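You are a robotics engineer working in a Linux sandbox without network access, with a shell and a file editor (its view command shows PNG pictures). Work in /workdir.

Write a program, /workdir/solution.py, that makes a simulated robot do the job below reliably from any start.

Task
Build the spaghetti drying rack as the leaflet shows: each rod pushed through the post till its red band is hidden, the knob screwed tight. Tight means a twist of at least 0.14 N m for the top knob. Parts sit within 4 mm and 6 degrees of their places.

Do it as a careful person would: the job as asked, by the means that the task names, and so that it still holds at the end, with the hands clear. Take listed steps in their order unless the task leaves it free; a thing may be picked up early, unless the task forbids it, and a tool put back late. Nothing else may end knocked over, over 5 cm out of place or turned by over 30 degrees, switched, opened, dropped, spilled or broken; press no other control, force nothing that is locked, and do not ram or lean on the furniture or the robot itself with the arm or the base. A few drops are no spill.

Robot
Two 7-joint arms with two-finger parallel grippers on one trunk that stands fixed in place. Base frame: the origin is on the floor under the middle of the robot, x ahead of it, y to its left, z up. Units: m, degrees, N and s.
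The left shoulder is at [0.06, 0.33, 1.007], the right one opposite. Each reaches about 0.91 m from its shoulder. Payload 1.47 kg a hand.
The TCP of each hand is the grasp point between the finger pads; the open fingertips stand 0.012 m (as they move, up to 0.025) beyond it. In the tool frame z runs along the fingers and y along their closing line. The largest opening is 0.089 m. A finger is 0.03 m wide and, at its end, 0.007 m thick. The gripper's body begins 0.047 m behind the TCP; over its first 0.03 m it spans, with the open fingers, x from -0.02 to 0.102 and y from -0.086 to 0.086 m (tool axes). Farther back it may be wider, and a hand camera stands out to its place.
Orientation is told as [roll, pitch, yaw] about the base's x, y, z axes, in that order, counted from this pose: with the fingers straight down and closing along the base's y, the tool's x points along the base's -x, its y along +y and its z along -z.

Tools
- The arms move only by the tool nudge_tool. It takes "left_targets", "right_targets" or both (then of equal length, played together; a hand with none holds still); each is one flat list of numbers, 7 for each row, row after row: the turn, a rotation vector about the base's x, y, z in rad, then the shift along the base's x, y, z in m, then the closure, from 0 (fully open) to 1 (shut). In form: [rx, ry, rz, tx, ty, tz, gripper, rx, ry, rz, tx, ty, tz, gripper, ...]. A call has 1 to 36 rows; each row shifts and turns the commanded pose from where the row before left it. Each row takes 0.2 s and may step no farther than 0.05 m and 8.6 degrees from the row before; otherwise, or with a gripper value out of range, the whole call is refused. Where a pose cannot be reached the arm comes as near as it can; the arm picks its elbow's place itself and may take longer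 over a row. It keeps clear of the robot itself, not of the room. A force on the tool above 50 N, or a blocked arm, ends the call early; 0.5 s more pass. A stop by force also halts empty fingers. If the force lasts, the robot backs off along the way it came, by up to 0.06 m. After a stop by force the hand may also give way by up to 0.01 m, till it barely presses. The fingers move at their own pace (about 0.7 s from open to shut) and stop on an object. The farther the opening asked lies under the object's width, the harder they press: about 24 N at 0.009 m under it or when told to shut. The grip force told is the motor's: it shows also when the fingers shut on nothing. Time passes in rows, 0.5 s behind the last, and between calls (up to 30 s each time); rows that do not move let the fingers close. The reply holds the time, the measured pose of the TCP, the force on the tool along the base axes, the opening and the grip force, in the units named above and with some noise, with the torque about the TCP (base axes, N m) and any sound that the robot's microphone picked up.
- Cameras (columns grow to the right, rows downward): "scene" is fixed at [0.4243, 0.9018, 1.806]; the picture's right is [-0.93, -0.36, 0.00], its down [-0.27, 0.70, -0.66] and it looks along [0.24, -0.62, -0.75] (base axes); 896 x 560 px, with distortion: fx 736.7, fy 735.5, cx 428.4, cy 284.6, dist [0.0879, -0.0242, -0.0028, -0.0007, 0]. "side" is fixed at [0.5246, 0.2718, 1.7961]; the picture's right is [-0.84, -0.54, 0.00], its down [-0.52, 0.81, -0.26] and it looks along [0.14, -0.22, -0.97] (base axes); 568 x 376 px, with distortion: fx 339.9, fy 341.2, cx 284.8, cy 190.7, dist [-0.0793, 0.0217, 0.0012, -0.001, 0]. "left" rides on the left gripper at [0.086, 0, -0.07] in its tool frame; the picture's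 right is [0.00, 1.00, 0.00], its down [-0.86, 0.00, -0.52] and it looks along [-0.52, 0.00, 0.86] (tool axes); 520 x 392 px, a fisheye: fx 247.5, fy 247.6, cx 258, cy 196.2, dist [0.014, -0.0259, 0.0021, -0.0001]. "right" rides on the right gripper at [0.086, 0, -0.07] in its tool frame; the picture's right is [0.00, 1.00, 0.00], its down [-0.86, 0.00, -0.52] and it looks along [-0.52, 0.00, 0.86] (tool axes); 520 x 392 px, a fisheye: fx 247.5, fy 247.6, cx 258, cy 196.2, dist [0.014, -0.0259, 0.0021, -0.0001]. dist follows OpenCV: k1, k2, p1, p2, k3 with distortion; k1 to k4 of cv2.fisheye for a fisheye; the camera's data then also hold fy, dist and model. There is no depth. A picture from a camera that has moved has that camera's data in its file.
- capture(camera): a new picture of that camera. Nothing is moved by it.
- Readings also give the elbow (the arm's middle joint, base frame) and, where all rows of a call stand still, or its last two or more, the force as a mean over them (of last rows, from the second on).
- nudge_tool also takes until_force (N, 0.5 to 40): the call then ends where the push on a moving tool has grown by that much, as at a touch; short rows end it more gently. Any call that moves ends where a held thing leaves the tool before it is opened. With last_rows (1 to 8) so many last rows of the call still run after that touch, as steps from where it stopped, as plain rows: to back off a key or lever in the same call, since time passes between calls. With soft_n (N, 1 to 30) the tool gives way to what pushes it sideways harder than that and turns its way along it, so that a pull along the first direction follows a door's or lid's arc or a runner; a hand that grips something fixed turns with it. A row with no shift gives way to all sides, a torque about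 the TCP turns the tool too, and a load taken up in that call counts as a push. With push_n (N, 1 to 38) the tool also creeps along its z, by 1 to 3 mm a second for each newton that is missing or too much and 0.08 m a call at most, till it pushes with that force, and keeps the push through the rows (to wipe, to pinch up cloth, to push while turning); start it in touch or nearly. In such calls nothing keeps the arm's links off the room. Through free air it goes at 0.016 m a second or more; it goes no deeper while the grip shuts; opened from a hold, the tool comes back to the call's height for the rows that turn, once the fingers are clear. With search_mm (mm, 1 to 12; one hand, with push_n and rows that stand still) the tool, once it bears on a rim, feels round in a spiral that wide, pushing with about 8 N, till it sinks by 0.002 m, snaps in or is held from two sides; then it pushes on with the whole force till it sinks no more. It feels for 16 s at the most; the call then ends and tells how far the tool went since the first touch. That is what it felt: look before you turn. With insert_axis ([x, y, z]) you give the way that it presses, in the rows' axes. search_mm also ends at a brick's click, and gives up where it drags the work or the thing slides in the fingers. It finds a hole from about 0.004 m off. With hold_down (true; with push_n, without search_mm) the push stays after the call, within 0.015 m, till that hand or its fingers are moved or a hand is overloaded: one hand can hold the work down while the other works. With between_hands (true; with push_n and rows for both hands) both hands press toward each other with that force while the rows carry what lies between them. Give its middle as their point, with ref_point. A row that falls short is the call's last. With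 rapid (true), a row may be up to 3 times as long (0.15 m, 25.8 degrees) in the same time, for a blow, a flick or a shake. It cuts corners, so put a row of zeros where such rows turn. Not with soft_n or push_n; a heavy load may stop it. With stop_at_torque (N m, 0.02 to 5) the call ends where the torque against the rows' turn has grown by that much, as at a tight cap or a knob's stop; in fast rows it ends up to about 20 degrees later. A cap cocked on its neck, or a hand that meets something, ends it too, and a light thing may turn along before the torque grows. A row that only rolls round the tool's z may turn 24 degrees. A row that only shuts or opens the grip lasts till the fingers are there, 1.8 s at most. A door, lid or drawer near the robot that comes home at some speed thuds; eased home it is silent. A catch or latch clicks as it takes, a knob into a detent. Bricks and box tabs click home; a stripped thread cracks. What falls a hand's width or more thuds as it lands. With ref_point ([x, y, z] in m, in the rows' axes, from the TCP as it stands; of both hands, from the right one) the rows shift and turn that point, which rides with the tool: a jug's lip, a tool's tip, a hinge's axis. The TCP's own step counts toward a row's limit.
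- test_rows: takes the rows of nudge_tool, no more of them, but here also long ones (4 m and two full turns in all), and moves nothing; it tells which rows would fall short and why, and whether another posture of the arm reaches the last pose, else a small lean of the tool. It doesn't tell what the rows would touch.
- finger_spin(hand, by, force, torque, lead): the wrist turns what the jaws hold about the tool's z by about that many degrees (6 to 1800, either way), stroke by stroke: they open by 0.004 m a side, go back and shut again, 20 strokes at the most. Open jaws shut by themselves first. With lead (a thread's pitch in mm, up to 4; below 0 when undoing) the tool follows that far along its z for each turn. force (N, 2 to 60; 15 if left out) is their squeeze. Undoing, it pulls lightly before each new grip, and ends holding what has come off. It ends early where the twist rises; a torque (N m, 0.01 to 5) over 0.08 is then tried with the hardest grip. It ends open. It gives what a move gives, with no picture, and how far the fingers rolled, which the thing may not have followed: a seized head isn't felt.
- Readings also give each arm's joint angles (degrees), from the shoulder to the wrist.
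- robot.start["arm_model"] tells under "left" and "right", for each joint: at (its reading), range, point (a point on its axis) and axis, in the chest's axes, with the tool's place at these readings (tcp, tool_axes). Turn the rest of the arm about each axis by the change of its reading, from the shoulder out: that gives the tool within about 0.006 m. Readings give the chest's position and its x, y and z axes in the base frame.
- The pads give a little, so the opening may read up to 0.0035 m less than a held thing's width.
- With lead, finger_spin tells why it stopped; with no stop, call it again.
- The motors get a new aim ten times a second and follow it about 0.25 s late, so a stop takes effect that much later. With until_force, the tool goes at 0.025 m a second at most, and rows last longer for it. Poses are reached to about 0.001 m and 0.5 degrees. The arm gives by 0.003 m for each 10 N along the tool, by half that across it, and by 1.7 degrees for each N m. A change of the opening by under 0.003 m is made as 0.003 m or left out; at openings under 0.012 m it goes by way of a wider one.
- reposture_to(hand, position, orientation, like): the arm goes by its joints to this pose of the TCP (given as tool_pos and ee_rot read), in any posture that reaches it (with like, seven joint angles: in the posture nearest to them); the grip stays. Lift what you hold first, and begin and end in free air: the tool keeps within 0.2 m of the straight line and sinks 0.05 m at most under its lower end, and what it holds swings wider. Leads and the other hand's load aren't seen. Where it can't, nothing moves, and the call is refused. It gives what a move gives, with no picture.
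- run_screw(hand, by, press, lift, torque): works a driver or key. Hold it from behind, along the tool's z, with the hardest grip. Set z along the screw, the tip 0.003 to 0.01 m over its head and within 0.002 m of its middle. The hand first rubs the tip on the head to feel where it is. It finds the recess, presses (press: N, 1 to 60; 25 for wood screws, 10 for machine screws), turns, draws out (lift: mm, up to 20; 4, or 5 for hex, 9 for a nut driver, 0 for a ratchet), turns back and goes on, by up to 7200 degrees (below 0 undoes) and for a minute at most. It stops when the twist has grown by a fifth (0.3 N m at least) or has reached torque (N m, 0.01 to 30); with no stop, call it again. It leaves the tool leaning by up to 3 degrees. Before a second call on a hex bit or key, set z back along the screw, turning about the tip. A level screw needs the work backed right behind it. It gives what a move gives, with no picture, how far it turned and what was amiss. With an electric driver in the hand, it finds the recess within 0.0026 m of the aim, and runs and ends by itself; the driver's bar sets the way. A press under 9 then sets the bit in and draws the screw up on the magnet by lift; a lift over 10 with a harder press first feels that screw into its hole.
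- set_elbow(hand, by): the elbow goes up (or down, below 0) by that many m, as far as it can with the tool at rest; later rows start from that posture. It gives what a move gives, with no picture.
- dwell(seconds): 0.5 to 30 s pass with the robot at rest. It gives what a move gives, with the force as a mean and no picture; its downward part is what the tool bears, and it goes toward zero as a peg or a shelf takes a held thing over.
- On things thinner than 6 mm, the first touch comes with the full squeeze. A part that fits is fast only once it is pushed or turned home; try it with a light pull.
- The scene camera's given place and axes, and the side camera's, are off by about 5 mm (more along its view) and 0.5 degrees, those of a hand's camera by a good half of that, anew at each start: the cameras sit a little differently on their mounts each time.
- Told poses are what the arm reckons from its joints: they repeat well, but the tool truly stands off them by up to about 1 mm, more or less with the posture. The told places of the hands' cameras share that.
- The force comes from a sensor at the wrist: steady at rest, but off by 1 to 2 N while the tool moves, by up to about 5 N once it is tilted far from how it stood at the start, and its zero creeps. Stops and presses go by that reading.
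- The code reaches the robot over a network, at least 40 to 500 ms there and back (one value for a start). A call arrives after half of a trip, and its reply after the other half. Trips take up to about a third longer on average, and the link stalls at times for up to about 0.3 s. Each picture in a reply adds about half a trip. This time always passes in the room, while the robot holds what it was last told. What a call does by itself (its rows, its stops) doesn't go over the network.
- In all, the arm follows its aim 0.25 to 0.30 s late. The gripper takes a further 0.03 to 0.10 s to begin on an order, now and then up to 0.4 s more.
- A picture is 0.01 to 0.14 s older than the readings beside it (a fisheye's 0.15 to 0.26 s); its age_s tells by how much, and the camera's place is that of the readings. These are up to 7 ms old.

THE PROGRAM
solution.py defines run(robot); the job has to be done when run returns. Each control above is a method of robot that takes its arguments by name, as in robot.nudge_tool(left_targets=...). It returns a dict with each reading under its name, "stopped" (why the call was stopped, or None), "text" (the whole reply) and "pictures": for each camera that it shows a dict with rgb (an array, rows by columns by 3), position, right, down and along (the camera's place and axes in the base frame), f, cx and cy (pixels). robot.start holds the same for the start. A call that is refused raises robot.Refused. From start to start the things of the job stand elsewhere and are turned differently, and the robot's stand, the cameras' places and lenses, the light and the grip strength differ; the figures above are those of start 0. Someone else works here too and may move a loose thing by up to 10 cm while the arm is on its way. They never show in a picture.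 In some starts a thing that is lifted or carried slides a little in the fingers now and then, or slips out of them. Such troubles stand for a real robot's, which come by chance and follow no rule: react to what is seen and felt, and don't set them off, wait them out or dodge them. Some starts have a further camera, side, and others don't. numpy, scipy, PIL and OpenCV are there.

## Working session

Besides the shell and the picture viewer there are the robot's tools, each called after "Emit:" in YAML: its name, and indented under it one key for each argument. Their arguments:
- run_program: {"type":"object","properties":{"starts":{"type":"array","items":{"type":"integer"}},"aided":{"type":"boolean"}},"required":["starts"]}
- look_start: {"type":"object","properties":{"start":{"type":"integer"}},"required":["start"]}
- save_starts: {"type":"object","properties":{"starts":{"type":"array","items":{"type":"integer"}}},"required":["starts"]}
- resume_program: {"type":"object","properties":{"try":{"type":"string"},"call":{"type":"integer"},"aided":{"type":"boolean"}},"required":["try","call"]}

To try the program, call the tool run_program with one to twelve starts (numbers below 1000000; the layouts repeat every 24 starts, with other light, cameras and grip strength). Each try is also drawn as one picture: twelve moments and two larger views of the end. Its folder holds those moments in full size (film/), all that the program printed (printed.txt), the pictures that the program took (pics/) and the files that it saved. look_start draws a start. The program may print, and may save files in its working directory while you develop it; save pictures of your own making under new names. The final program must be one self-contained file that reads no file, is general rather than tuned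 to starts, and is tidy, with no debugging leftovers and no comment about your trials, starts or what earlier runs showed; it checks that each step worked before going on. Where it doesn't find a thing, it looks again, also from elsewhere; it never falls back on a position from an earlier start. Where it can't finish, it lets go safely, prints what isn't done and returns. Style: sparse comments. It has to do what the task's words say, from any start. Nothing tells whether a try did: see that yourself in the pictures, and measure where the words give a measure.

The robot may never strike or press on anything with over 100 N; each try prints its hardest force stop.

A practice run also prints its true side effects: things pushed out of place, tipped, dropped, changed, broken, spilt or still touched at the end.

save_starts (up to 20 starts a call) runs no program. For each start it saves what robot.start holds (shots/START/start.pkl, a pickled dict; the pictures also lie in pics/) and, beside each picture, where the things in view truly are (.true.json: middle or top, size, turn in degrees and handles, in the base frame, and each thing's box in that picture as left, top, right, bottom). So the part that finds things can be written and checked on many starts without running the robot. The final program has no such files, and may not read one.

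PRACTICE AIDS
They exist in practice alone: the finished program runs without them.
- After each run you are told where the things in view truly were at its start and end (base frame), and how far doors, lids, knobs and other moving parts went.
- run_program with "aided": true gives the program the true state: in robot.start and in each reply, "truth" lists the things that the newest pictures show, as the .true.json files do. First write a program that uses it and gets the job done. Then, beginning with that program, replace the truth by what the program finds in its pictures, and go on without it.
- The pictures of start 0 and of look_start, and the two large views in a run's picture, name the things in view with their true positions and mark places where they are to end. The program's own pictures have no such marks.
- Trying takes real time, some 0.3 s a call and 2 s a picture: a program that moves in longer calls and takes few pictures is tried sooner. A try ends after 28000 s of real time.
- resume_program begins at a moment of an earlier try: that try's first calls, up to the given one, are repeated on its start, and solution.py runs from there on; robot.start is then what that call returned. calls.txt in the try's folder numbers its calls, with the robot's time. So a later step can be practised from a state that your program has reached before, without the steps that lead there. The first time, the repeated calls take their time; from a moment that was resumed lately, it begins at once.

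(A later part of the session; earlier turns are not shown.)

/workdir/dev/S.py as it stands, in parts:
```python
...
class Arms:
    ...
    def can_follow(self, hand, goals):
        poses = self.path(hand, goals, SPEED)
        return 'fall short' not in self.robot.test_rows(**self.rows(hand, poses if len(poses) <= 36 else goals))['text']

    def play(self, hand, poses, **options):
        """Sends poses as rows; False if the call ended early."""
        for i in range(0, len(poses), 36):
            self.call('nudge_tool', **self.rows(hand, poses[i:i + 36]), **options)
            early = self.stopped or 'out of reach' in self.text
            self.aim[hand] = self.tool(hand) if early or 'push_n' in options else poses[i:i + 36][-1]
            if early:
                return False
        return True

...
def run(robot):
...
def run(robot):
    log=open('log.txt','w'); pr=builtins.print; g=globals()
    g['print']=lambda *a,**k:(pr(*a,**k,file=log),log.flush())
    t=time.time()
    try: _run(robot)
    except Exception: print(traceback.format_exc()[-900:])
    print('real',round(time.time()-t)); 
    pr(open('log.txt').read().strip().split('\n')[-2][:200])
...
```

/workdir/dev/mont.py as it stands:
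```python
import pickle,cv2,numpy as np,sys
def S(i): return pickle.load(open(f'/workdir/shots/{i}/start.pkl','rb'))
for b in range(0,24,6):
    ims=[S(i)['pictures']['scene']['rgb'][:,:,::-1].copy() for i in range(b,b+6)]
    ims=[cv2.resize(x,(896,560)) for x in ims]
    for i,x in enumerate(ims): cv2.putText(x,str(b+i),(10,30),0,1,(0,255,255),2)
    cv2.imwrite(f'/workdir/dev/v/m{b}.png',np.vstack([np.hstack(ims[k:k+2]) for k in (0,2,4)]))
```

Emit:
run_program:
  starts: [276,277,278,279,280,281,282,283,284,285,286,287]

```text
start 276: the program ran to its end; ended at 1511 s after 863 calls; force stops 0; side effects: none; picture: runs/053_start276/film.png
truly, at the start (base frame, m): lower foot middle [0.733, 0.045, 0.754], turned -96.0 degrees; upper foot middle [0.727, 0.271, 0.762], turned 2.0 degrees; rack post middle [0.692, 0.366, 0.766], turned -88.0 degrees; drying rod middle [0.631, -0.163, 0.766], turned 12.0 degrees; drying rod middle [0.637, -0.192, 0.766], turned 12.0 degrees; drying rod middle [0.643, -0.22, 0.766], turned 12.0 degrees; drying rod middle [0.649, -0.248, 0.766], turned 12.0 degrees; drying rod middle [0.656, -0.278, 0.766], turned 12.0 degrees; drying rod middle [0.662, -0.305, 0.766], turned 12.0 degrees; drying rod middle [0.668, -0.333, 0.766], turned 12.0 degrees; drying rod middle [0.675, -0.363, 0.766], turned 12.0 degrees; drying rod middle [0.681, -0.39, 0.766], turned 12.0 degrees; top knob middle [0.536, 0.219, 0.766], turned -78.0 degrees; post board middle [0.693, 0.315, 0.751], turned -88.0 degrees; rod board middle [0.656, -0.277, 0.753], turned -78.0 degrees
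truly, at the end (base frame, m): lower foot middle [0.601, 0.054, 0.754], turned -178.0 degrees; upper foot middle [0.601, 0.053, 0.754], turned 92.0 degrees; rack post middle [0.601, 0.054, 0.903], turned 2.0 degrees; drying rod middle [0.601, 0.055, 0.866], turned -76.0 degrees; drying rod middle [0.601, 0.054, 0.887], turned -56.0 degrees; drying rod middle [0.601, 0.054, 0.908], turned -36.0 degrees; drying rod middle [0.601, 0.053, 0.929], turned -16.0 degrees; drying rod middle [0.6, 0.054, 0.95], turned 3.0 degrees; drying rod middle [0.6, 0.053, 0.971], turned 23.0 degrees; drying rod middle [0.601, 0.054, 0.992], turned 43.0 degrees; drying rod middle [0.601, 0.053, 1.013], turned 62.0 degrees; drying rod middle [0.601, 0.053, 1.034], turned 83.0 degrees; top knob middle [0.601, 0.054, 1.072], turned -23.0 degrees; rod board middle [0.654, -0.277, 0.753], turned -78.0 degrees; post board middle [0.693, 0.315, 0.751], turned -88.0 degrees
truly, parts that move: brown carton back bottom flap turns from 90 (shut) to 0 (open) degrees: 0 at the start, 0 to 0 on the way, 0 at the end
Trouble with standing the knob up before the lower foot: the left hand did not arrive (stopped in row 7 (left hand): the held thing left the tool; the commanded pose is now the measured one).
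Trouble with standing the knob up before the lower foot: the left hand did not arrive (stopped in row 5 (left hand): the held thing left the tool; the commanded pose is now the measured one).
Trouble with rod 7: the right hand did not arrive (stopped in row 6 (right hand): the held thing left the tool; the commanded pose is now the measured one).
The rack is built and the knob is tight.

start 277: the program ran to its end; ended at 1122 s after 638 calls; force stops 0; side effects: none; picture: runs/053_start277/film.png
truly, at the start (base frame, m): lower foot middle [0.732, 0.181, 0.754], turned -94.0 degrees; upper foot middle [0.788, 0.399, 0.762], turned 16.0 degrees; rack post middle [0.701, 0.521, 0.766], turned -90.0 degrees; drying rod middle [0.718, -0.002, 0.766], turned 3.0 degrees; drying rod middle [0.719, -0.031, 0.766], turned 3.0 degrees; drying rod middle [0.721, -0.06, 0.766], turned 3.0 degrees; drying rod middle [0.722, -0.089, 0.766], turned 3.0 degrees; drying rod middle [0.724, -0.119, 0.766], turned 3.0 degrees; drying rod middle [0.725, -0.146, 0.766], turned 3.0 degrees; drying rod middle [0.727, -0.175, 0.766], turned 3.0 degrees; drying rod middle [0.728, -0.206, 0.766], turned 3.0 degrees; drying rod middle [0.73, -0.233, 0.766], turned 3.0 degrees; top knob middle [0.54, 0.41, 0.766], turned -80.0 degrees; tumbler middle [0.416, -0.664, 0.674], turned 180.0 degrees
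truly, at the end (base frame, m): lower foot middle [0.608, 0.196, 0.754], turned 3.0 degrees; upper foot middle [0.608, 0.196, 0.754], turned 93.0 degrees; rack post middle [0.607, 0.196, 0.903], turned 4.0 degrees; drying rod middle [0.608, 0.195, 0.866], turned -77.0 degrees; drying rod middle [0.608, 0.195, 0.887], turned -57.0 degrees; drying rod middle [0.607, 0.196, 0.908], turned -37.0 degrees; drying rod middle [0.608, 0.196, 0.929], turned -17.0 degrees; drying rod middle [0.607, 0.196, 0.95], turned 3.0 degrees; drying rod middle [0.608, 0.196, 0.971], turned 23.0 degrees; drying rod middle [0.607, 0.195, 0.992], turned 43.0 degrees; drying rod middle [0.607, 0.195, 1.013], turned 63.0 degrees; drying rod middle [0.607, 0.194, 1.034], turned 83.0 degrees; top knob middle [0.607, 0.196, 1.072], turned -77.0 degrees; post board middle [0.7, 0.47, 0.751], turned -90.0 degrees; rod board middle [0.723, -0.118, 0.753], turned -87.0 degrees
The rack is built and the knob is tight.

start 278: the program ran to its end; ended at 1126 s after 708 calls; force stops 0; side effects: none; picture: runs/053_start278/film.png
truly, at the start (base frame, m): lower foot middle [0.713, 0.05, 0.754], turned -101.0 degrees; upper foot middle [0.722, 0.273, 0.762], turned 1.0 degrees; rack post middle [0.688, 0.368, 0.766], turned -89.0 degrees; drying rod middle [0.686, -0.176, 0.766], turned -5.0 degrees; drying rod middle [0.683, -0.205, 0.766], turned -5.0 degrees; drying rod middle [0.681, -0.234, 0.766], turned -5.0 degrees; drying rod middle [0.678, -0.263, 0.766], turned -5.0 degrees; drying rod middle [0.675, -0.293, 0.766], turned -5.0 degrees; drying rod middle [0.673, -0.32, 0.766], turned -5.0 degrees; drying rod middle [0.671, -0.349, 0.766], turned -5.0 degrees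; drying rod middle [0.668, -0.379, 0.766], turned -5.0 degrees; drying rod middle [0.666, -0.407, 0.766], turned -5.0 degrees; top knob middle [0.523, 0.254, 0.766], turned -136.0 degrees; rod board middle [0.676, -0.292, 0.753], turned -95.0 degrees
truly, at the end (base frame, m): lower foot middle [0.592, 0.053, 0.754], turned 1.0 degrees; upper foot middle [0.592, 0.053, 0.754], turned 91.0 degrees; rack post middle [0.592, 0.053, 0.903], turned 2.0 degrees; drying rod middle [0.592, 0.053, 0.866], turned -77.0 degrees; drying rod middle [0.592, 0.054, 0.887], turned -57.0 degrees; drying rod middle [0.592, 0.053, 0.908], turned -36.0 degrees; drying rod middle [0.592, 0.053, 0.929], turned -17.0 degrees; drying rod middle [0.592, 0.053, 0.95], turned 3.0 degrees; drying rod middle [0.594, 0.054, 0.971], turned 22.0 degrees; drying rod middle [0.592, 0.053, 0.992], turned 42.0 degrees; drying rod middle [0.592, 0.052, 1.013], turned 61.0 degrees; drying rod middle [0.592, 0.053, 1.034], turned 81.0 degrees; top knob middle [0.592, 0.053, 1.072], turned -133.0 degrees; rod board middle [0.675, -0.291, 0.753], turned -95.0 degrees; post board middle [0.689, 0.317, 0.751], turned -89.0 degrees
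truly, parts that move: brown carton back bottom flap turns from 90 (shut) to 0 (open) degrees: 0 at the start, 0 to 0 on the way, 0 at the end
The rack is built and the knob is tight.

start 279: the program ran to its end; ended at 1316 s after 757 calls; force stops 0; side effects: none; picture: runs/053_start279/film.png
truly, at the start (base frame, m): lower foot middle [0.729, 0.141, 0.754], turned -94.0 degrees; upper foot middle [0.776, 0.336, 0.762], turned -176.0 degrees; rack post middle [0.691, 0.463, 0.766], turned -91.0 degrees; drying rod middle [0.731, -0.04, 0.766], turned 3.0 degrees; drying rod middle [0.732, -0.069, 0.766], turned 3.0 degrees; drying rod middle [0.734, -0.098, 0.766], turned 3.0 degrees; drying rod middle [0.735, -0.127, 0.766], turned 3.0 degrees; drying rod middle [0.737, -0.157, 0.766], turned 3.0 degrees; drying rod middle [0.738, -0.185, 0.766], turned 3.0 degrees; drying rod middle [0.74, -0.214, 0.766], turned 3.0 degrees; drying rod middle [0.741, -0.244, 0.766], turned 3.0 degrees; drying rod middle [0.743, -0.272, 0.766], turned 3.0 degrees; top knob middle [0.554, 0.322, 0.766], turned 46.0 degrees; tumbler middle [0.416, -0.714, 0.674], turned 180.0 degrees; bread roll middle [0.586, -0.699, 0.658]; bread plate middle [0.586, -0.699, 0.638], turned 180.0 degrees
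truly, at the end (base frame, m): lower foot middle [0.597, 0.148, 0.754], turned 2.0 degrees; upper foot middle [0.597, 0.148, 0.754], turned -88.0 degrees; rack post middle [0.597, 0.148, 0.903], turned 3.0 degrees; drying rod middle [0.597, 0.147, 0.866], turned -78.0 degrees; drying rod middle [0.598, 0.147, 0.887], turned -58.0 degrees; drying rod middle [0.598, 0.147, 0.908], turned -38.0 degrees; drying rod middle [0.598, 0.148, 0.929], turned -18.0 degrees; drying rod middle [0.598, 0.148, 0.95], turned 2.0 degrees; drying rod middle [0.598, 0.148, 0.971], turned 22.0 degrees; drying rod middle [0.598, 0.149, 0.992], turned 42.0 degrees; drying rod middle [0.598, 0.149, 1.013], turned 62.0 degrees; drying rod middle [0.597, 0.148, 1.034], turned 83.0 degrees; top knob middle [0.597, 0.148, 1.072], turned 49.0 degrees; post board middle [0.69, 0.412, 0.751], turned -91.0 degrees; rod board middle [0.736, -0.157, 0.753], turned -87.0 degrees
truly, parts that move: brown carton back bottom flap turns from 90 (shut) to 0 (open) degrees: 0 at the start, 0 to 0 on the way, 0 at the end
The rack is built and the knob is tight.

start 280: the program ran to its end; ended at 1191 s after 710 calls; force stops 0; side effects: none; picture: runs/053_start280/film.png
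truly, at the start (base frame, m): lower foot middle [0.74, 0.105, 0.754], turned -62.0 degrees; upper foot middle [0.723, 0.327, 0.762], turned 1.0 degrees; rack post middle [0.69, 0.423, 0.766], turned -89.0 degrees; drying rod middle [0.687, -0.097, 0.766], turned -2.0 degrees; drying rod middle [0.686, -0.126, 0.766], turned -2.0 degrees; drying rod middle [0.685, -0.155, 0.766], turned -2.0 degrees; drying rod middle [0.684, -0.184, 0.766], turned -2.0 degrees; drying rod middle [0.683, -0.214, 0.766], turned -2.0 degrees; drying rod middle [0.682, -0.242, 0.766], turned -2.0 degrees; drying rod middle [0.68, -0.271, 0.766], turned -2.0 degrees; drying rod middle [0.679, -0.301, 0.766], turned -2.0 degrees; drying rod middle [0.678, -0.329, 0.766], turned -2.0 degrees; top knob middle [0.551, 0.287, 0.766], turned 139.0 degrees; rod board middle [0.683, -0.213, 0.753], turned -92.0 degrees; post board middle [0.69, 0.372, 0.751], turned -89.0 degrees
truly, at the end (base frame, m): lower foot middle [0.6, 0.113, 0.754], turned 178.0 degrees; upper foot middle [0.6, 0.113, 0.754], turned 88.0 degrees; rack post middle [0.6, 0.113, 0.903], turned -1.0 degrees; drying rod middle [0.6, 0.112, 0.866], turned -82.0 degrees; drying rod middle [0.6, 0.113, 0.887], turned -62.0 degrees; drying rod middle [0.599, 0.114, 0.908], turned -42.0 degrees; drying rod middle [0.6, 0.113, 0.929], turned -22.0 degrees; drying rod middle [0.599, 0.113, 0.95], turned -2.0 degrees; drying rod middle [0.601, 0.114, 0.971], turned 18.0 degrees; drying rod middle [0.6, 0.113, 0.992], turned 38.0 degrees; drying rod middle [0.6, 0.114, 1.013], turned 58.0 degrees; drying rod middle [0.6, 0.114, 1.034], turned 79.0 degrees; top knob middle [0.6, 0.113, 1.072], turned 141.0 degrees; post board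 middle [0.69, 0.372, 0.751], turned -89.0 degrees; rod board middle [0.681, -0.214, 0.753], turned -92.0 degrees
truly, parts that move: brown carton left bottom flap turns from 90 (shut) to 0 (open) degrees: 0 at the start, 0 to 0 on the way, 0 at the end; brown carton back bottom flap turns from 90 (shut) to 0 (open) degrees: 0 at the start, 0 to 0 on the way, 0 at the end
The rack is built and the knob is tight.

start 281: the program ran to its end; ended at 1424 s after 912 calls; force stops 0; side effects: drier knob on the floor; picture: runs/053_start281/film.png
truly, at the start (base frame, m): lower foot middle [0.715, 0.098, 0.754], turned -79.0 degrees; upper foot middle [0.717, 0.326, 0.762], turned -5.0 degrees; rack post middle [0.694, 0.425, 0.766], turned -95.0 degrees; drying rod middle [0.738, -0.114, 0.766], turned -5.0 degrees; drying rod middle [0.736, -0.143, 0.766], turned -5.0 degrees; drying rod middle [0.733, -0.172, 0.766], turned -5.0 degrees; drying rod middle [0.731, -0.201, 0.766], turned -5.0 degrees; drying rod middle [0.728, -0.231, 0.766], turned -5.0 degrees; drying rod middle [0.726, -0.259, 0.766], turned -5.0 degrees; drying rod middle [0.723, -0.288, 0.766], turned -5.0 degrees; drying rod middle [0.72, -0.318, 0.766], turned -5.0 degrees; drying rod middle [0.718, -0.346, 0.766], turned -5.0 degrees; top knob middle [0.522, 0.231, 0.758], turned 113.0 degrees; tumbler middle [0.416, -0.764, 0.674], turned 180.0 degrees
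truly, at the end (base frame, m): lower foot middle [0.6, 0.122, 0.754], turned -178.0 degrees; upper foot middle [0.6, 0.122, 0.754], turned 92.0 degrees; rack post middle [0.6, 0.122, 0.903], turned 0.0 degrees; drying rod middle [0.6, 0.122, 0.866], turned -78.0 degrees; drying rod middle [0.6, 0.122, 0.887], turned -58.0 degrees; drying rod middle [0.601, 0.122, 0.908], turned -38.0 degrees; drying rod middle [0.6, 0.122, 0.929], turned -18.0 degrees; drying rod middle [0.601, 0.122, 0.95], turned 2.0 degrees; drying rod middle [0.601, 0.122, 0.971], turned 22.0 degrees; drying rod middle [0.6, 0.122, 0.992], turned 42.0 degrees; drying rod middle [0.6, 0.123, 1.013], turned 60.0 degrees; drying rod middle [0.6, 0.122, 1.034], turned 79.0 degrees; top knob middle [0.187, 0.409, 0.017], turned -8.0 degrees; post board middle [0.689, 0.374, 0.751], turned -95.0 degrees; rod board middle [0.727, -0.229, 0.753], turned -95.0 degrees
truly, parts that move: brown carton back bottom flap turns from 90 (shut) to 0 (open) degrees: 0 at the start, 0 to 0 on the way, 0 at the end
Trouble with standing the knob up before the lower foot: the left hand did not arrive (stopped in row 33 (left hand): the held thing left the tool; the commanded pose is now the measured one).
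Trouble with the knob: the knob is not in sight.
Trouble with the knob: the knob is not in sight.
Trouble with the knob: the knob is not in sight.
Trouble with the knob: the knob is not in sight.
Trouble with the knob: the knob is not in sight.
Trouble with the knob: the knob is not in sight.
Trouble with the knob: the knob is not in sight.
Trouble with the knob: the knob is not in sight.
Trouble with the knob: the knob is not in sight.
Trouble with the knob: the knob is not in sight.
Not done: the knob and what follows it.

start 282: the program ran to its end; ended at 1297 s after 774 calls; force stops 0; side effects: none; picture: runs/053_start282/film.png
truly, at the start (base frame, m): lower foot middle [0.719, 0.084, 0.754], turned -106.0 degrees; upper foot middle [0.732, 0.325, 0.762], turned 0.0 degrees; rack post middle [0.701, 0.421, 0.766], turned -90.0 degrees; drying rod middle [0.7, -0.123, 0.766], turned 3.0 degrees; drying rod middle [0.702, -0.152, 0.766], turned 3.0 degrees; drying rod middle [0.704, -0.181, 0.766], turned 3.0 degrees; drying rod middle [0.705, -0.21, 0.766], turned 3.0 degrees; drying rod middle [0.707, -0.24, 0.766], turned 3.0 degrees; drying rod middle [0.709, -0.268, 0.766], turned 3.0 degrees; drying rod middle [0.711, -0.297, 0.766], turned 3.0 degrees; drying rod middle [0.712, -0.327, 0.766], turned 3.0 degrees; drying rod middle [0.714, -0.355, 0.766], turned 3.0 degrees; top knob middle [0.821, 0.224, 0.757], turned 150.0 degrees; tumbler middle [0.416, -0.764, 0.674], turned 180.0 degrees
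truly, at the end (base frame, m): lower foot middle [0.595, 0.112, 0.754], turned 3.0 degrees; upper foot middle [0.595, 0.112, 0.754], turned 92.0 degrees; rack post middle [0.595, 0.112, 0.903], turned 4.0 degrees; drying rod middle [0.595, 0.113, 0.866], turned -76.0 degrees; drying rod middle [0.595, 0.112, 0.887], turned -56.0 degrees; drying rod middle [0.595, 0.112, 0.908], turned -36.0 degrees; drying rod middle [0.594, 0.112, 0.929], turned -15.0 degrees; drying rod middle [0.595, 0.112, 0.95], turned 5.0 degrees; drying rod middle [0.594, 0.112, 0.971], turned 24.0 degrees; drying rod middle [0.595, 0.113, 0.992], turned 43.0 degrees; drying rod middle [0.595, 0.113, 1.013], turned 63.0 degrees; drying rod middle [0.595, 0.112, 1.034], turned 84.0 degrees; top knob middle [0.595, 0.112, 1.072], turned -165.0 degrees; post board middle [0.7, 0.37, 0.751], turned -90.0 degrees; rod board middle [0.707, -0.238, 0.753], turned -87.0 degrees
The rack is built and the knob is tight.

start 283: the program ran to its end; ended at 1153 s after 694 calls; force stops 0; side effects: none; picture: runs/053_start283/film.png
truly, at the start (base frame, m): lower foot middle [0.767, 0.123, 0.754], turned -97.0 degrees; upper foot middle [0.782, 0.325, 0.762], turned 0.0 degrees; rack post middle [0.751, 0.421, 0.766], turned -90.0 degrees; drying rod middle [0.696, -0.097, 0.766], turned 3.0 degrees; drying rod middle [0.698, -0.126, 0.766], turned 3.0 degrees; drying rod middle [0.699, -0.155, 0.766], turned 3.0 degrees; drying rod middle [0.7, -0.184, 0.766], turned 3.0 degrees; drying rod middle [0.702, -0.215, 0.766], turned 3.0 degrees; drying rod middle [0.703, -0.242, 0.766], turned 3.0 degrees; drying rod middle [0.704, -0.271, 0.766], turned 3.0 degrees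; drying rod middle [0.706, -0.302, 0.766], turned 3.0 degrees; drying rod middle [0.707, -0.329, 0.766], turned 3.0 degrees; top knob middle [0.605, 0.348, 0.766], turned 157.0 degrees; rod board middle [0.702, -0.214, 0.753], turned -87.0 degrees
truly, at the end (base frame, m): lower foot middle [0.629, 0.136, 0.754], turned 2.0 degrees; upper foot middle [0.629, 0.136, 0.754], turned 92.0 degrees; rack post middle [0.629, 0.136, 0.903], turned 3.0 degrees; drying rod middle [0.629, 0.137, 0.866], turned -78.0 degrees; drying rod middle [0.629, 0.136, 0.887], turned -58.0 degrees; drying rod middle [0.63, 0.136, 0.908], turned -38.0 degrees; drying rod middle [0.629, 0.136, 0.929], turned -18.0 degrees; drying rod middle [0.629, 0.136, 0.95], turned 2.0 degrees; drying rod middle [0.629, 0.136, 0.971], turned 22.0 degrees; drying rod middle [0.629, 0.136, 0.992], turned 42.0 degrees; drying rod middle [0.63, 0.137, 1.013], turned 62.0 degrees; drying rod middle [0.63, 0.138, 1.034], turned 83.0 degrees; top knob middle [0.629, 0.136, 1.072], turned 159.0 degrees; rod board middle [0.701, -0.212, 0.753], turned -88.0 degrees; post board middle [0.75, 0.37, 0.751], turned -90.0 degrees
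The rack is built and the knob is tight.

start 284: the program ran to its end; ended at 1318 s after 714 calls; force stops 0; side effects: none; picture: runs/053_start284/film.png
truly, at the start (base frame, m): lower foot middle [0.739, 0.092, 0.754], turned -88.0 degrees; upper foot middle [0.732, 0.325, 0.762], turned 0.0 degrees; rack post middle [0.701, 0.421, 0.766], turned -90.0 degrees; drying rod middle [0.669, -0.135, 0.766], turned 10.0 degrees; drying rod middle [0.674, -0.164, 0.766], turned 10.0 degrees; drying rod middle [0.679, -0.192, 0.766], turned 10.0 degrees; drying rod middle [0.684, -0.221, 0.766], turned 10.0 degrees; drying rod middle [0.69, -0.251, 0.766], turned 10.0 degrees; drying rod middle [0.694, -0.278, 0.766], turned 10.0 degrees; drying rod middle [0.7, -0.306, 0.766], turned 10.0 degrees; drying rod middle [0.705, -0.336, 0.766], turned 10.0 degrees; drying rod middle [0.71, -0.363, 0.766], turned 10.0 degrees; top knob middle [0.546, 0.208, 0.758], turned 14.0 degrees; rod board middle [0.689, -0.25, 0.753], turned -80.0 degrees
truly, at the end (base frame, m): lower foot middle [0.599, 0.114, 0.754], turned -178.0 degrees; upper foot middle [0.599, 0.114, 0.754], turned 91.0 degrees; rack post middle [0.599, 0.114, 0.903], turned 3.0 degrees; drying rod middle [0.599, 0.114, 0.866], turned -77.0 degrees; drying rod middle [0.599, 0.114, 0.887], turned -56.0 degrees; drying rod middle [0.6, 0.114, 0.908], turned -35.0 degrees; drying rod middle [0.599, 0.114, 0.929], turned -16.0 degrees; drying rod middle [0.599, 0.114, 0.95], turned 4.0 degrees; drying rod middle [0.599, 0.114, 0.971], turned 24.0 degrees; drying rod middle [0.6, 0.114, 0.992], turned 43.0 degrees; drying rod middle [0.6, 0.115, 1.013], turned 64.0 degrees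; drying rod middle [0.599, 0.114, 1.034], turned 85.0 degrees; top knob middle [0.599, 0.114, 1.072], turned 153.0 degrees; rod board middle [0.688, -0.249, 0.753], turned -80.0 degrees; post board middle [0.7, 0.37, 0.751], turned -90.0 degrees
The rack is built and the knob is tight.

start 285: the program ran to its end; ended at 1366 s after 787 calls; force stops 0; side effects: none; picture: runs/053_start285/film.png
truly, at the start (base frame, m): lower foot middle [0.73, 0.128, 0.754], turned -86.0 degrees; upper foot middle [0.752, 0.373, 0.762], turned 177.0 degrees; rack post middle [0.698, 0.467, 0.766], turned -91.0 degrees; drying rod middle [0.703, -0.095, 0.766], turned -3.0 degrees; drying rod middle [0.702, -0.124, 0.766], turned -3.0 degrees; drying rod middle [0.701, -0.153, 0.766], turned -3.0 degrees; drying rod middle [0.699, -0.182, 0.766], turned -3.0 degrees; drying rod middle [0.698, -0.212, 0.766], turned -3.0 degrees; drying rod middle [0.697, -0.24, 0.766], turned -3.0 degrees; drying rod middle [0.695, -0.269, 0.766], turned -3.0 degrees; drying rod middle [0.694, -0.299, 0.766], turned -3.0 degrees; drying rod middle [0.693, -0.326, 0.766], turned -3.0 degrees; top knob middle [0.556, 0.407, 0.766], turned -20.0 degrees; rod board middle [0.698, -0.211, 0.753], turned -93.0 degrees
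truly, at the end (base frame, m): lower foot middle [0.598, 0.159, 0.754], turned 178.0 degrees; upper foot middle [0.598, 0.159, 0.754], turned -92.0 degrees; rack post middle [0.598, 0.159, 0.903], turned -1.0 degrees; drying rod middle [0.598, 0.16, 0.866], turned -83.0 degrees; drying rod middle [0.598, 0.159, 0.887], turned -63.0 degrees; drying rod middle [0.597, 0.159, 0.908], turned -42.0 degrees; drying rod middle [0.598, 0.159, 0.929], turned -22.0 degrees; drying rod middle [0.597, 0.159, 0.95], turned -2.0 degrees; drying rod middle [0.598, 0.159, 0.971], turned 18.0 degrees; drying rod middle [0.598, 0.159, 0.992], turned 38.0 degrees; drying rod middle [0.598, 0.159, 1.013], turned 58.0 degrees; drying rod middle [0.598, 0.159, 1.034], turned 78.0 degrees; top knob middle [0.598, 0.159, 1.072], turned -18.0 degrees; rod board middle [0.697, -0.211, 0.753], turned -93.0 degrees; post board middle [0.697, 0.415, 0.751], turned -91.0 degrees
Trouble with the lower foot: the left hand did not arrive (stopped in row 12 (left hand): the held thing left the tool; the commanded pose is now the measured one).
Trouble with the lower foot: the lower foot is not where it was.
Trouble with rod 7: the right hand did not arrive (stopped in row 10 (right hand): the held thing left the tool; the commanded pose is now the measured one).
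The rack is built and the knob is tight.

start 286: the program ran to its end; ended at 1362 s after 836 calls; force stops 0; side effects: none; picture: runs/053_start286/film.png
truly, at the start (base frame, m): lower foot middle [0.715, 0.098, 0.754], turned -90.0 degrees; upper foot middle [0.732, 0.325, 0.762], turned 0.0 degrees; rack post middle [0.701, 0.421, 0.766], turned -90.0 degrees; drying rod middle [0.707, -0.115, 0.766], turned -18.0 degrees; drying rod middle [0.698, -0.143, 0.766], turned -18.0 degrees; drying rod middle [0.689, -0.17, 0.766], turned -18.0 degrees; drying rod middle [0.68, -0.198, 0.766], turned -18.0 degrees; drying rod middle [0.671, -0.227, 0.766], turned -18.0 degrees; drying rod middle [0.662, -0.253, 0.766], turned -18.0 degrees; drying rod middle [0.653, -0.28, 0.766], turned -18.0 degrees; drying rod middle [0.644, -0.309, 0.766], turned -18.0 degrees; drying rod middle [0.635, -0.336, 0.766], turned -18.0 degrees; top knob middle [0.555, 0.357, 0.766], turned 123.0 degrees; tumbler middle [0.416, -0.764, 0.674], turned 180.0 degrees; bread roll middle [0.586, -0.749, 0.658]
truly, at the end (base frame, m): lower foot middle [0.593, 0.1, 0.754], turned 4.0 degrees; upper foot middle [0.593, 0.1, 0.754], turned 94.0 degrees; rack post middle [0.593, 0.1, 0.903], turned 5.0 degrees; drying rod middle [0.593, 0.099, 0.866], turned -76.0 degrees; drying rod middle [0.593, 0.099, 0.887], turned -56.0 degrees; drying rod middle [0.593, 0.1, 0.908], turned -36.0 degrees; drying rod middle [0.592, 0.1, 0.929], turned -16.0 degrees; drying rod middle [0.592, 0.1, 0.95], turned 4.0 degrees; drying rod middle [0.593, 0.1, 0.971], turned 24.0 degrees; drying rod middle [0.593, 0.1, 0.992], turned 44.0 degrees; drying rod middle [0.593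, 0.101, 1.013], turned 64.0 degrees; drying rod middle [0.593, 0.101, 1.034], turned 85.0 degrees; top knob middle [0.593, 0.1, 1.072], turned 125.0 degrees; rod board middle [0.669, -0.228, 0.753], turned -108.0 degrees; post board middle [0.7, 0.37, 0.751], turned -90.0 degrees
Trouble with rod 5: the right hand did not arrive (stopped in row 4 (right hand): the held thing left the tool; the commanded pose is now the measured one).
Trouble with rod 5: the right hand did not arrive (stopped in row 6 (right hand): the held thing left the tool; the commanded pose is now the measured one).
The rack is built and the knob is tight.

start 287: the program ran to its end; ended at 1377 s after 696 calls; force stops 0; side effects: none; picture: runs/053_start287/film.png
truly, at the start (base frame, m): lower foot middle [0.715, 0.121, 0.754], turned -111.0 degrees; upper foot middle [0.732, 0.325, 0.762], turned 0.0 degrees; rack post middle [0.701, 0.421, 0.766], turned -90.0 degrees; drying rod middle [0.669, -0.117, 0.766], turned 5.0 degrees; drying rod middle [0.671, -0.146, 0.766], turned 5.0 degrees; drying rod middle [0.673, -0.175, 0.766], turned 5.0 degrees; drying rod middle [0.676, -0.204, 0.766], turned 5.0 degrees; drying rod middle [0.678, -0.234, 0.766], turned 5.0 degrees; drying rod middle [0.681, -0.262, 0.766], turned 5.0 degrees; drying rod middle [0.683, -0.29, 0.766], turned 5.0 degrees; drying rod middle [0.686, -0.321, 0.766], turned 5.0 degrees; drying rod middle [0.688, -0.348, 0.766], turned 5.0 degrees; top knob middle [0.557, 0.325, 0.766], turned 180.0 degrees; rod board middle [0.678, -0.233, 0.753], turned -85.0 degrees
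truly, at the end (base frame, m): lower foot middle [0.607, 0.116, 0.754], turned 0.0 degrees; upper foot middle [0.607, 0.116, 0.754], turned 90.0 degrees; rack post middle [0.607, 0.116, 0.903], turned 2.0 degrees; drying rod middle [0.607, 0.116, 0.866], turned -78.0 degrees; drying rod middle [0.607, 0.116, 0.887], turned -58.0 degrees; drying rod middle [0.607, 0.116, 0.908], turned -38.0 degrees; drying rod middle [0.606, 0.117, 0.929], turned -18.0 degrees; drying rod middle [0.606, 0.116, 0.95], turned 2.0 degrees; drying rod middle [0.607, 0.116, 0.971], turned 22.0 degrees; drying rod middle [0.607, 0.116, 0.992], turned 42.0 degrees; drying rod middle [0.607, 0.116, 1.013], turned 62.0 degrees; drying rod middle [0.607, 0.115, 1.034], turned 82.0 degrees; top knob middle [0.607, 0.116, 1.072], turned -177.0 degrees; rod board middle [0.677, -0.231, 0.753], turned -86.0 degrees; post board middle [0.7, 0.37, 0.751], turned -90.0 degrees
The rack is built and the knob is tight.
```

```bash
cd /workdir; ls runs/053_start283/film; ls runs/053_start281/pics | grep png | awk -F_ '$1>=25 && $1<=135' | tr '\n' ' '; echo; sed -n 24,110p runs/053_start281/calls.txt | sed 's/nudge_tool/N/; s/test_rows/t/; s/capture/C/; s/ s / /' | tr '\n' ';'
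```

```text
00_0s.png
01_40s.png
02_94s.png
03_136s.png
04_193s.png
05_271s.png
06_337s.png
07_466s.png
08_647s.png
09_846s.png
10_940s.png
11_1153s.png
027_right.png 031_right.png 037_left.png 041_left.png 046_left.png 048_left.png 054_left.png 066_left.png 067_right.png 068_scene.png 071_left.png 075_left.png 082_left.png 084_left.png 090_left.png 094_left.png 099_left.png 104_left.png 106_left.png 112_left.png 115_left.png 117_left.png 132_left.png 
24 51.2 N;25 51.6 C;26 51.9 t;27 55.0 N;28 85.1 t;29 88.0 N;30 88.5 C;31 88.8 t;32 92.8 N;33 93.2 C;34 95.3 t;35 99.0 N;36 100.3 N;37 100.7 C;38 102.3 N;39 102.8 C;40 104.2 N;41 106.5 N;42 108.4 N;43 110.3 N;44 110.7 C;45 111.1 t;46 118.2 N;47 118.4 t;48 119.7 N;49 120.5 N;50 121.7 N;51 121.9 t;52 125.8 N;53 127.3 N;54 127.8 C;55 128.3 C;56 128.8 C;57 129.1 t;58 132.2 N;59 132.6 C;60 132.9 t;61 136.4 N;62 136.9 C;63 137.1 t;64 140.4 N;65 148.3 t;66 152.4 N;67 153.7 N;68 154.1 C;69 155.7 N;70 156.2 C;71 157.6 N;72 159.9 N;73 161.6 N;74 163.5 N;75 163.9 C;76 164.2 t;77 170.0 N;78 170.4 C;79 172.5 N;80 174.5 N;81 175.6 N;82 177.7 N;83 178.1 C;84 178.4 t;85 181.3 N;86 182.4 N;87 182.8 C;88 184.5 N;89 184.9 C;90 186.3 N;91 188.7 N;92 190.3 N;93 192.2 N;94 192.6 C;95 192.9 t;96 195.7 N;97 196.1 C;98 198.2 N;99 198.6 C;100 200.1 N;101 201.6 N;102 203.1 N;103 204.6 N;104 206.1 N;105 207.6 N;106 209.1 N;107 210.6 N;108 212.1 N;109 215.1 N;110 216.2 N;
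```

View /workdir/runs/053_start283/film.png

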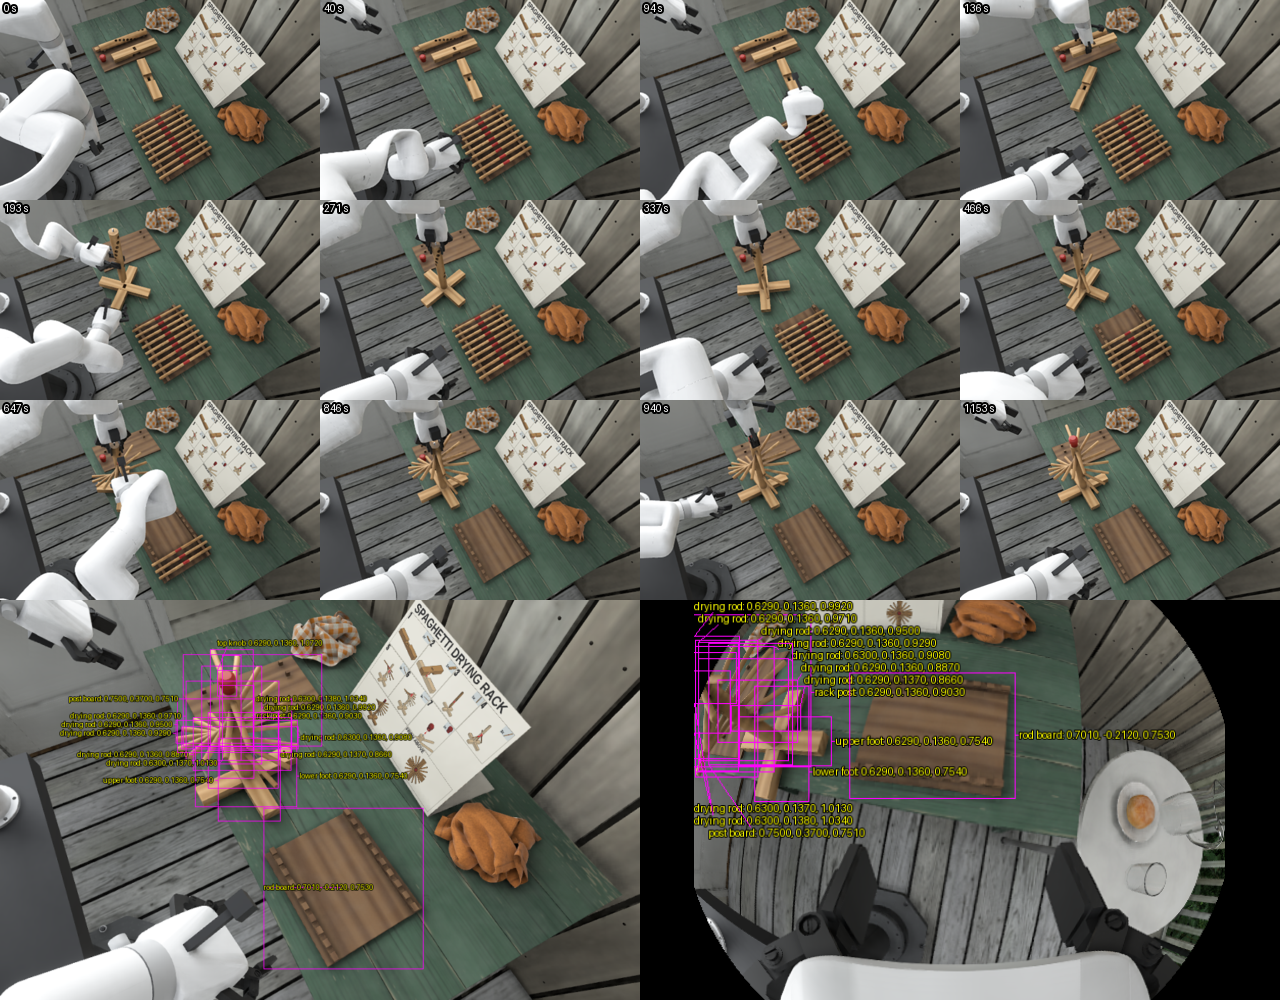

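```bash
cd /workdir; md5sum solution.py final_b.py; wc -l solution.py; ls runs | grep '^053'; ls runs/053_start283 runs/053_start283/film; ls runs/053_start283/pics | tail -8
```

```text
cd0f83e80399b83a1a054cdb5137e499  solution.py
cd0f83e80399b83a1a054cdb5137e499  final_b.py
2453 solution.py
053_start276
053_start277
053_start278
053_start279
053_start280
053_start281
053_start282
053_start283
053_start284
053_start285
053_start286
053_start287
runs/053_start283:
calls.txt
film
film.png
pics
printed.txt
solution.py

runs/053_start283/film:
00_0s.png
01_40s.png
02_94s.png
03_136s.png
04_193s.png
05_271s.png
06_337s.png
07_466s.png
08_647s.png
09_846s.png
10_940s.png
11_1153s.png
715_right.json
715_right.png
732_left.json
732_left.png
735_left.json
735_left.png
738_left.json
738_left.png
```

```bash
cd /workdir; for s in 276 277 278 279 280 281 282 283 284 285 286 287; do echo "== $s"; tail -n 12 runs/053_start$s/printed.txt; done
```

```text
== 276
Trouble with standing the knob up before the lower foot: the left hand did not arrive (stopped in row 7 (left hand): the held thing left the tool; the commanded pose is now the measured one).
Trouble with standing the knob up before the lower foot: the left hand did not arrive (stopped in row 5 (left hand): the held thing left the tool; the commanded pose is now the measured one).
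Trouble with rod 7: the right hand did not arrive (stopped in row 6 (right hand): the held thing left the tool; the commanded pose is now the measured one).
The rack is built and the knob is tight.
== 277
The rack is built and the knob is tight.
== 278
The rack is built and the knob is tight.
== 279
The rack is built and the knob is tight.
== 280
The rack is built and the knob is tight.
== 281
Trouble with standing the knob up before the lower foot: the left hand did not arrive (stopped in row 33 (left hand): the held thing left the tool; the commanded pose is now the measured one).
Trouble with the knob: the knob is not in sight.
Trouble with the knob: the knob is not in sight.
Trouble with the knob: the knob is not in sight.
Trouble with the knob: the knob is not in sight.
Trouble with the knob: the knob is not in sight.
Trouble with the knob: the knob is not in sight.
Trouble with the knob: the knob is not in sight.
Trouble with the knob: the knob is not in sight.
Trouble with the knob: the knob is not in sight.
Trouble with the knob: the knob is not in sight.
Not done: the knob and what follows it.
== 282
The rack is built and the knob is tight.
== 283
The rack is built and the knob is tight.
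== 284
The rack is built and the knob is tight.
== 285
Trouble with the lower foot: the left hand did not arrive (stopped in row 12 (left hand): the held thing left the tool; the commanded pose is now the measured one).
Trouble with the lower foot: the lower foot is not where it was.
Trouble with rod 7: the right hand did not arrive (stopped in row 10 (right hand): the held thing left the tool; the commanded pose is now the measured one).
The rack is built and the knob is tight.
== 286
Trouble with rod 5: the right hand did not arrive (stopped in row 4 (right hand): the held thing left the tool; the commanded pose is now the measured one).
Trouble with rod 5: the right hand did not arrive (stopped in row 6 (right hand): the held thing left the tool; the commanded pose is now the measured one).
The rack is built and the knob is tight.
== 287
The rack is built and the knob is tight.
```

```bash
cd /workdir; python3 - <<'E'
from PIL import Image
import glob
for s in (277,283):
    f=sorted(glob.glob(f'runs/053_start{s}/film/11_*'))[0]
    print(f, Image.open(f).size)
    print(Image.open(f'runs/053_start{s}/film.png').size)
    print(sorted(glob.glob(f'runs/053_start{s}/pics/*.png'))[-14:])
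E
cat /tmp/mont.py; tail -n 25 runs/053_start283/calls.txt | cut -c1-200
```

```text
runs/053_start277/film/11_1122s.png (640, 400)
(1280, 1000)
['runs/053_start277/pics/617_left.png', 'runs/053_start277/pics/618_right.png', 'runs/053_start277/pics/627_left.png', 'runs/053_start277/pics/628_right.png', 'runs/053_start277/pics/630_left.png', 'runs/053_start277/pics/631_right.png', 'runs/053_start277/pics/639_left.png', 'runs/053_start277/pics/640_right.png', 'runs/053_start277/pics/646_left.png', 'runs/053_start277/pics/662_left.png', 'runs/053_start277/pics/663_right.png', 'runs/053_start277/pics/676_left.png', 'runs/053_start277/pics/679_left.png', 'runs/053_start277/pics/682_left.png']
runs/053_start283/film/11_1153s.png (640, 400)
(1280, 1000)
['runs/053_start283/pics/680_left.png', 'runs/053_start283/pics/681_right.png', 'runs/053_start283/pics/683_left.png', 'runs/053_start283/pics/684_right.png', 'runs/053_start283/pics/686_left.png', 'runs/053_start283/pics/687_right.png', 'runs/053_start283/pics/693_left.png', 'runs/053_start283/pics/694_right.png', 'runs/053_start283/pics/699_left.png', 'runs/053_start283/pics/714_left.png', 'runs/053_start283/pics/715_right.png', 'runs/053_start283/pics/732_left.png', 'runs/053_start283/pics/735_left.png', 'runs/053_start283/pics/738_left.png']
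import sys
from PIL import Image, ImageDraw
out=sys.argv[1]; w=int(sys.argv[2]); cols=int(sys.argv[3]); fs=sys.argv[4:]
ims=[]
for f in fs:
    im=Image.open(f).convert('RGB'); h=int(im.height*w/im.width); im=im.resize((w,h),Image.LANCZOS)
    ImageDraw.Draw(im).text((3,3),f.split('/')[-3][-3:]+' '+f.split('/')[-1],fill=(255,255,0)); ims.append(im)
H=max(i.height for i in ims); rows=(len(ims)+cols-1)//cols
M=Image.new('RGB',(w*cols,H*rows))
for i,im in enumerate(ims): M.paste(im,((i%cols)*w,(i//cols)*H))
M.save(out)
669 1126.9 s nudge_tool
670 1127.0 s test_rows
671 1127.0 s test_rows
672 1127.1 s test_rows
673 1127.2 s test_rows
674 1127.3 s test_rows
675 1132.8 s nudge_tool
676 1133.8 s nudge_tool
677 1133.9 s test_rows
678 1136.3 s nudge_tool
679 1136.6 s capture
680 1136.7 s test_rows
681 1139.5 s nudge_tool
682 1139.9 s capture
683 1140.0 s test_rows
684 1144.3 s nudge_tool
685 1144.7 s capture
686 1146.0 s test_rows
687 1149.1 s nudge_tool
688 1149.2 s test_rows
689 1150.4 s nudge_tool
690 1151.1 s nudge_tool
691 1151.2 s test_rows
692 1152.4 s nudge_tool
693 1153.2 s nudge_tool
```

```bash
cd /workdir; python3 - <<'E'
import glob,subprocess
fs=[]
for s in (276,277,278,279,280,282,283,284,285,286,287,281):
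    fs.append(sorted(glob.glob(f'runs/053_start{s}/pics/*.png'))[-1])
subprocess.run(['python3','/tmp/mont.py','dev/v/a.png','480','4']+fs)
from PIL import Image
M=Image.new('RGB',(1920,1600))
for i,s in enumerate((276,277,278,279,280,282,283,284,285,286,287,281)):
    im=Image.open(sorted(glob.glob(f'runs/053_start{s}/film/11_*'))[0]).convert('RGB')
    M.paste(im,((i%3)*640,(i//3)*400))
M.save('dev/v/b.png')
E
```

```text
(no output)
```

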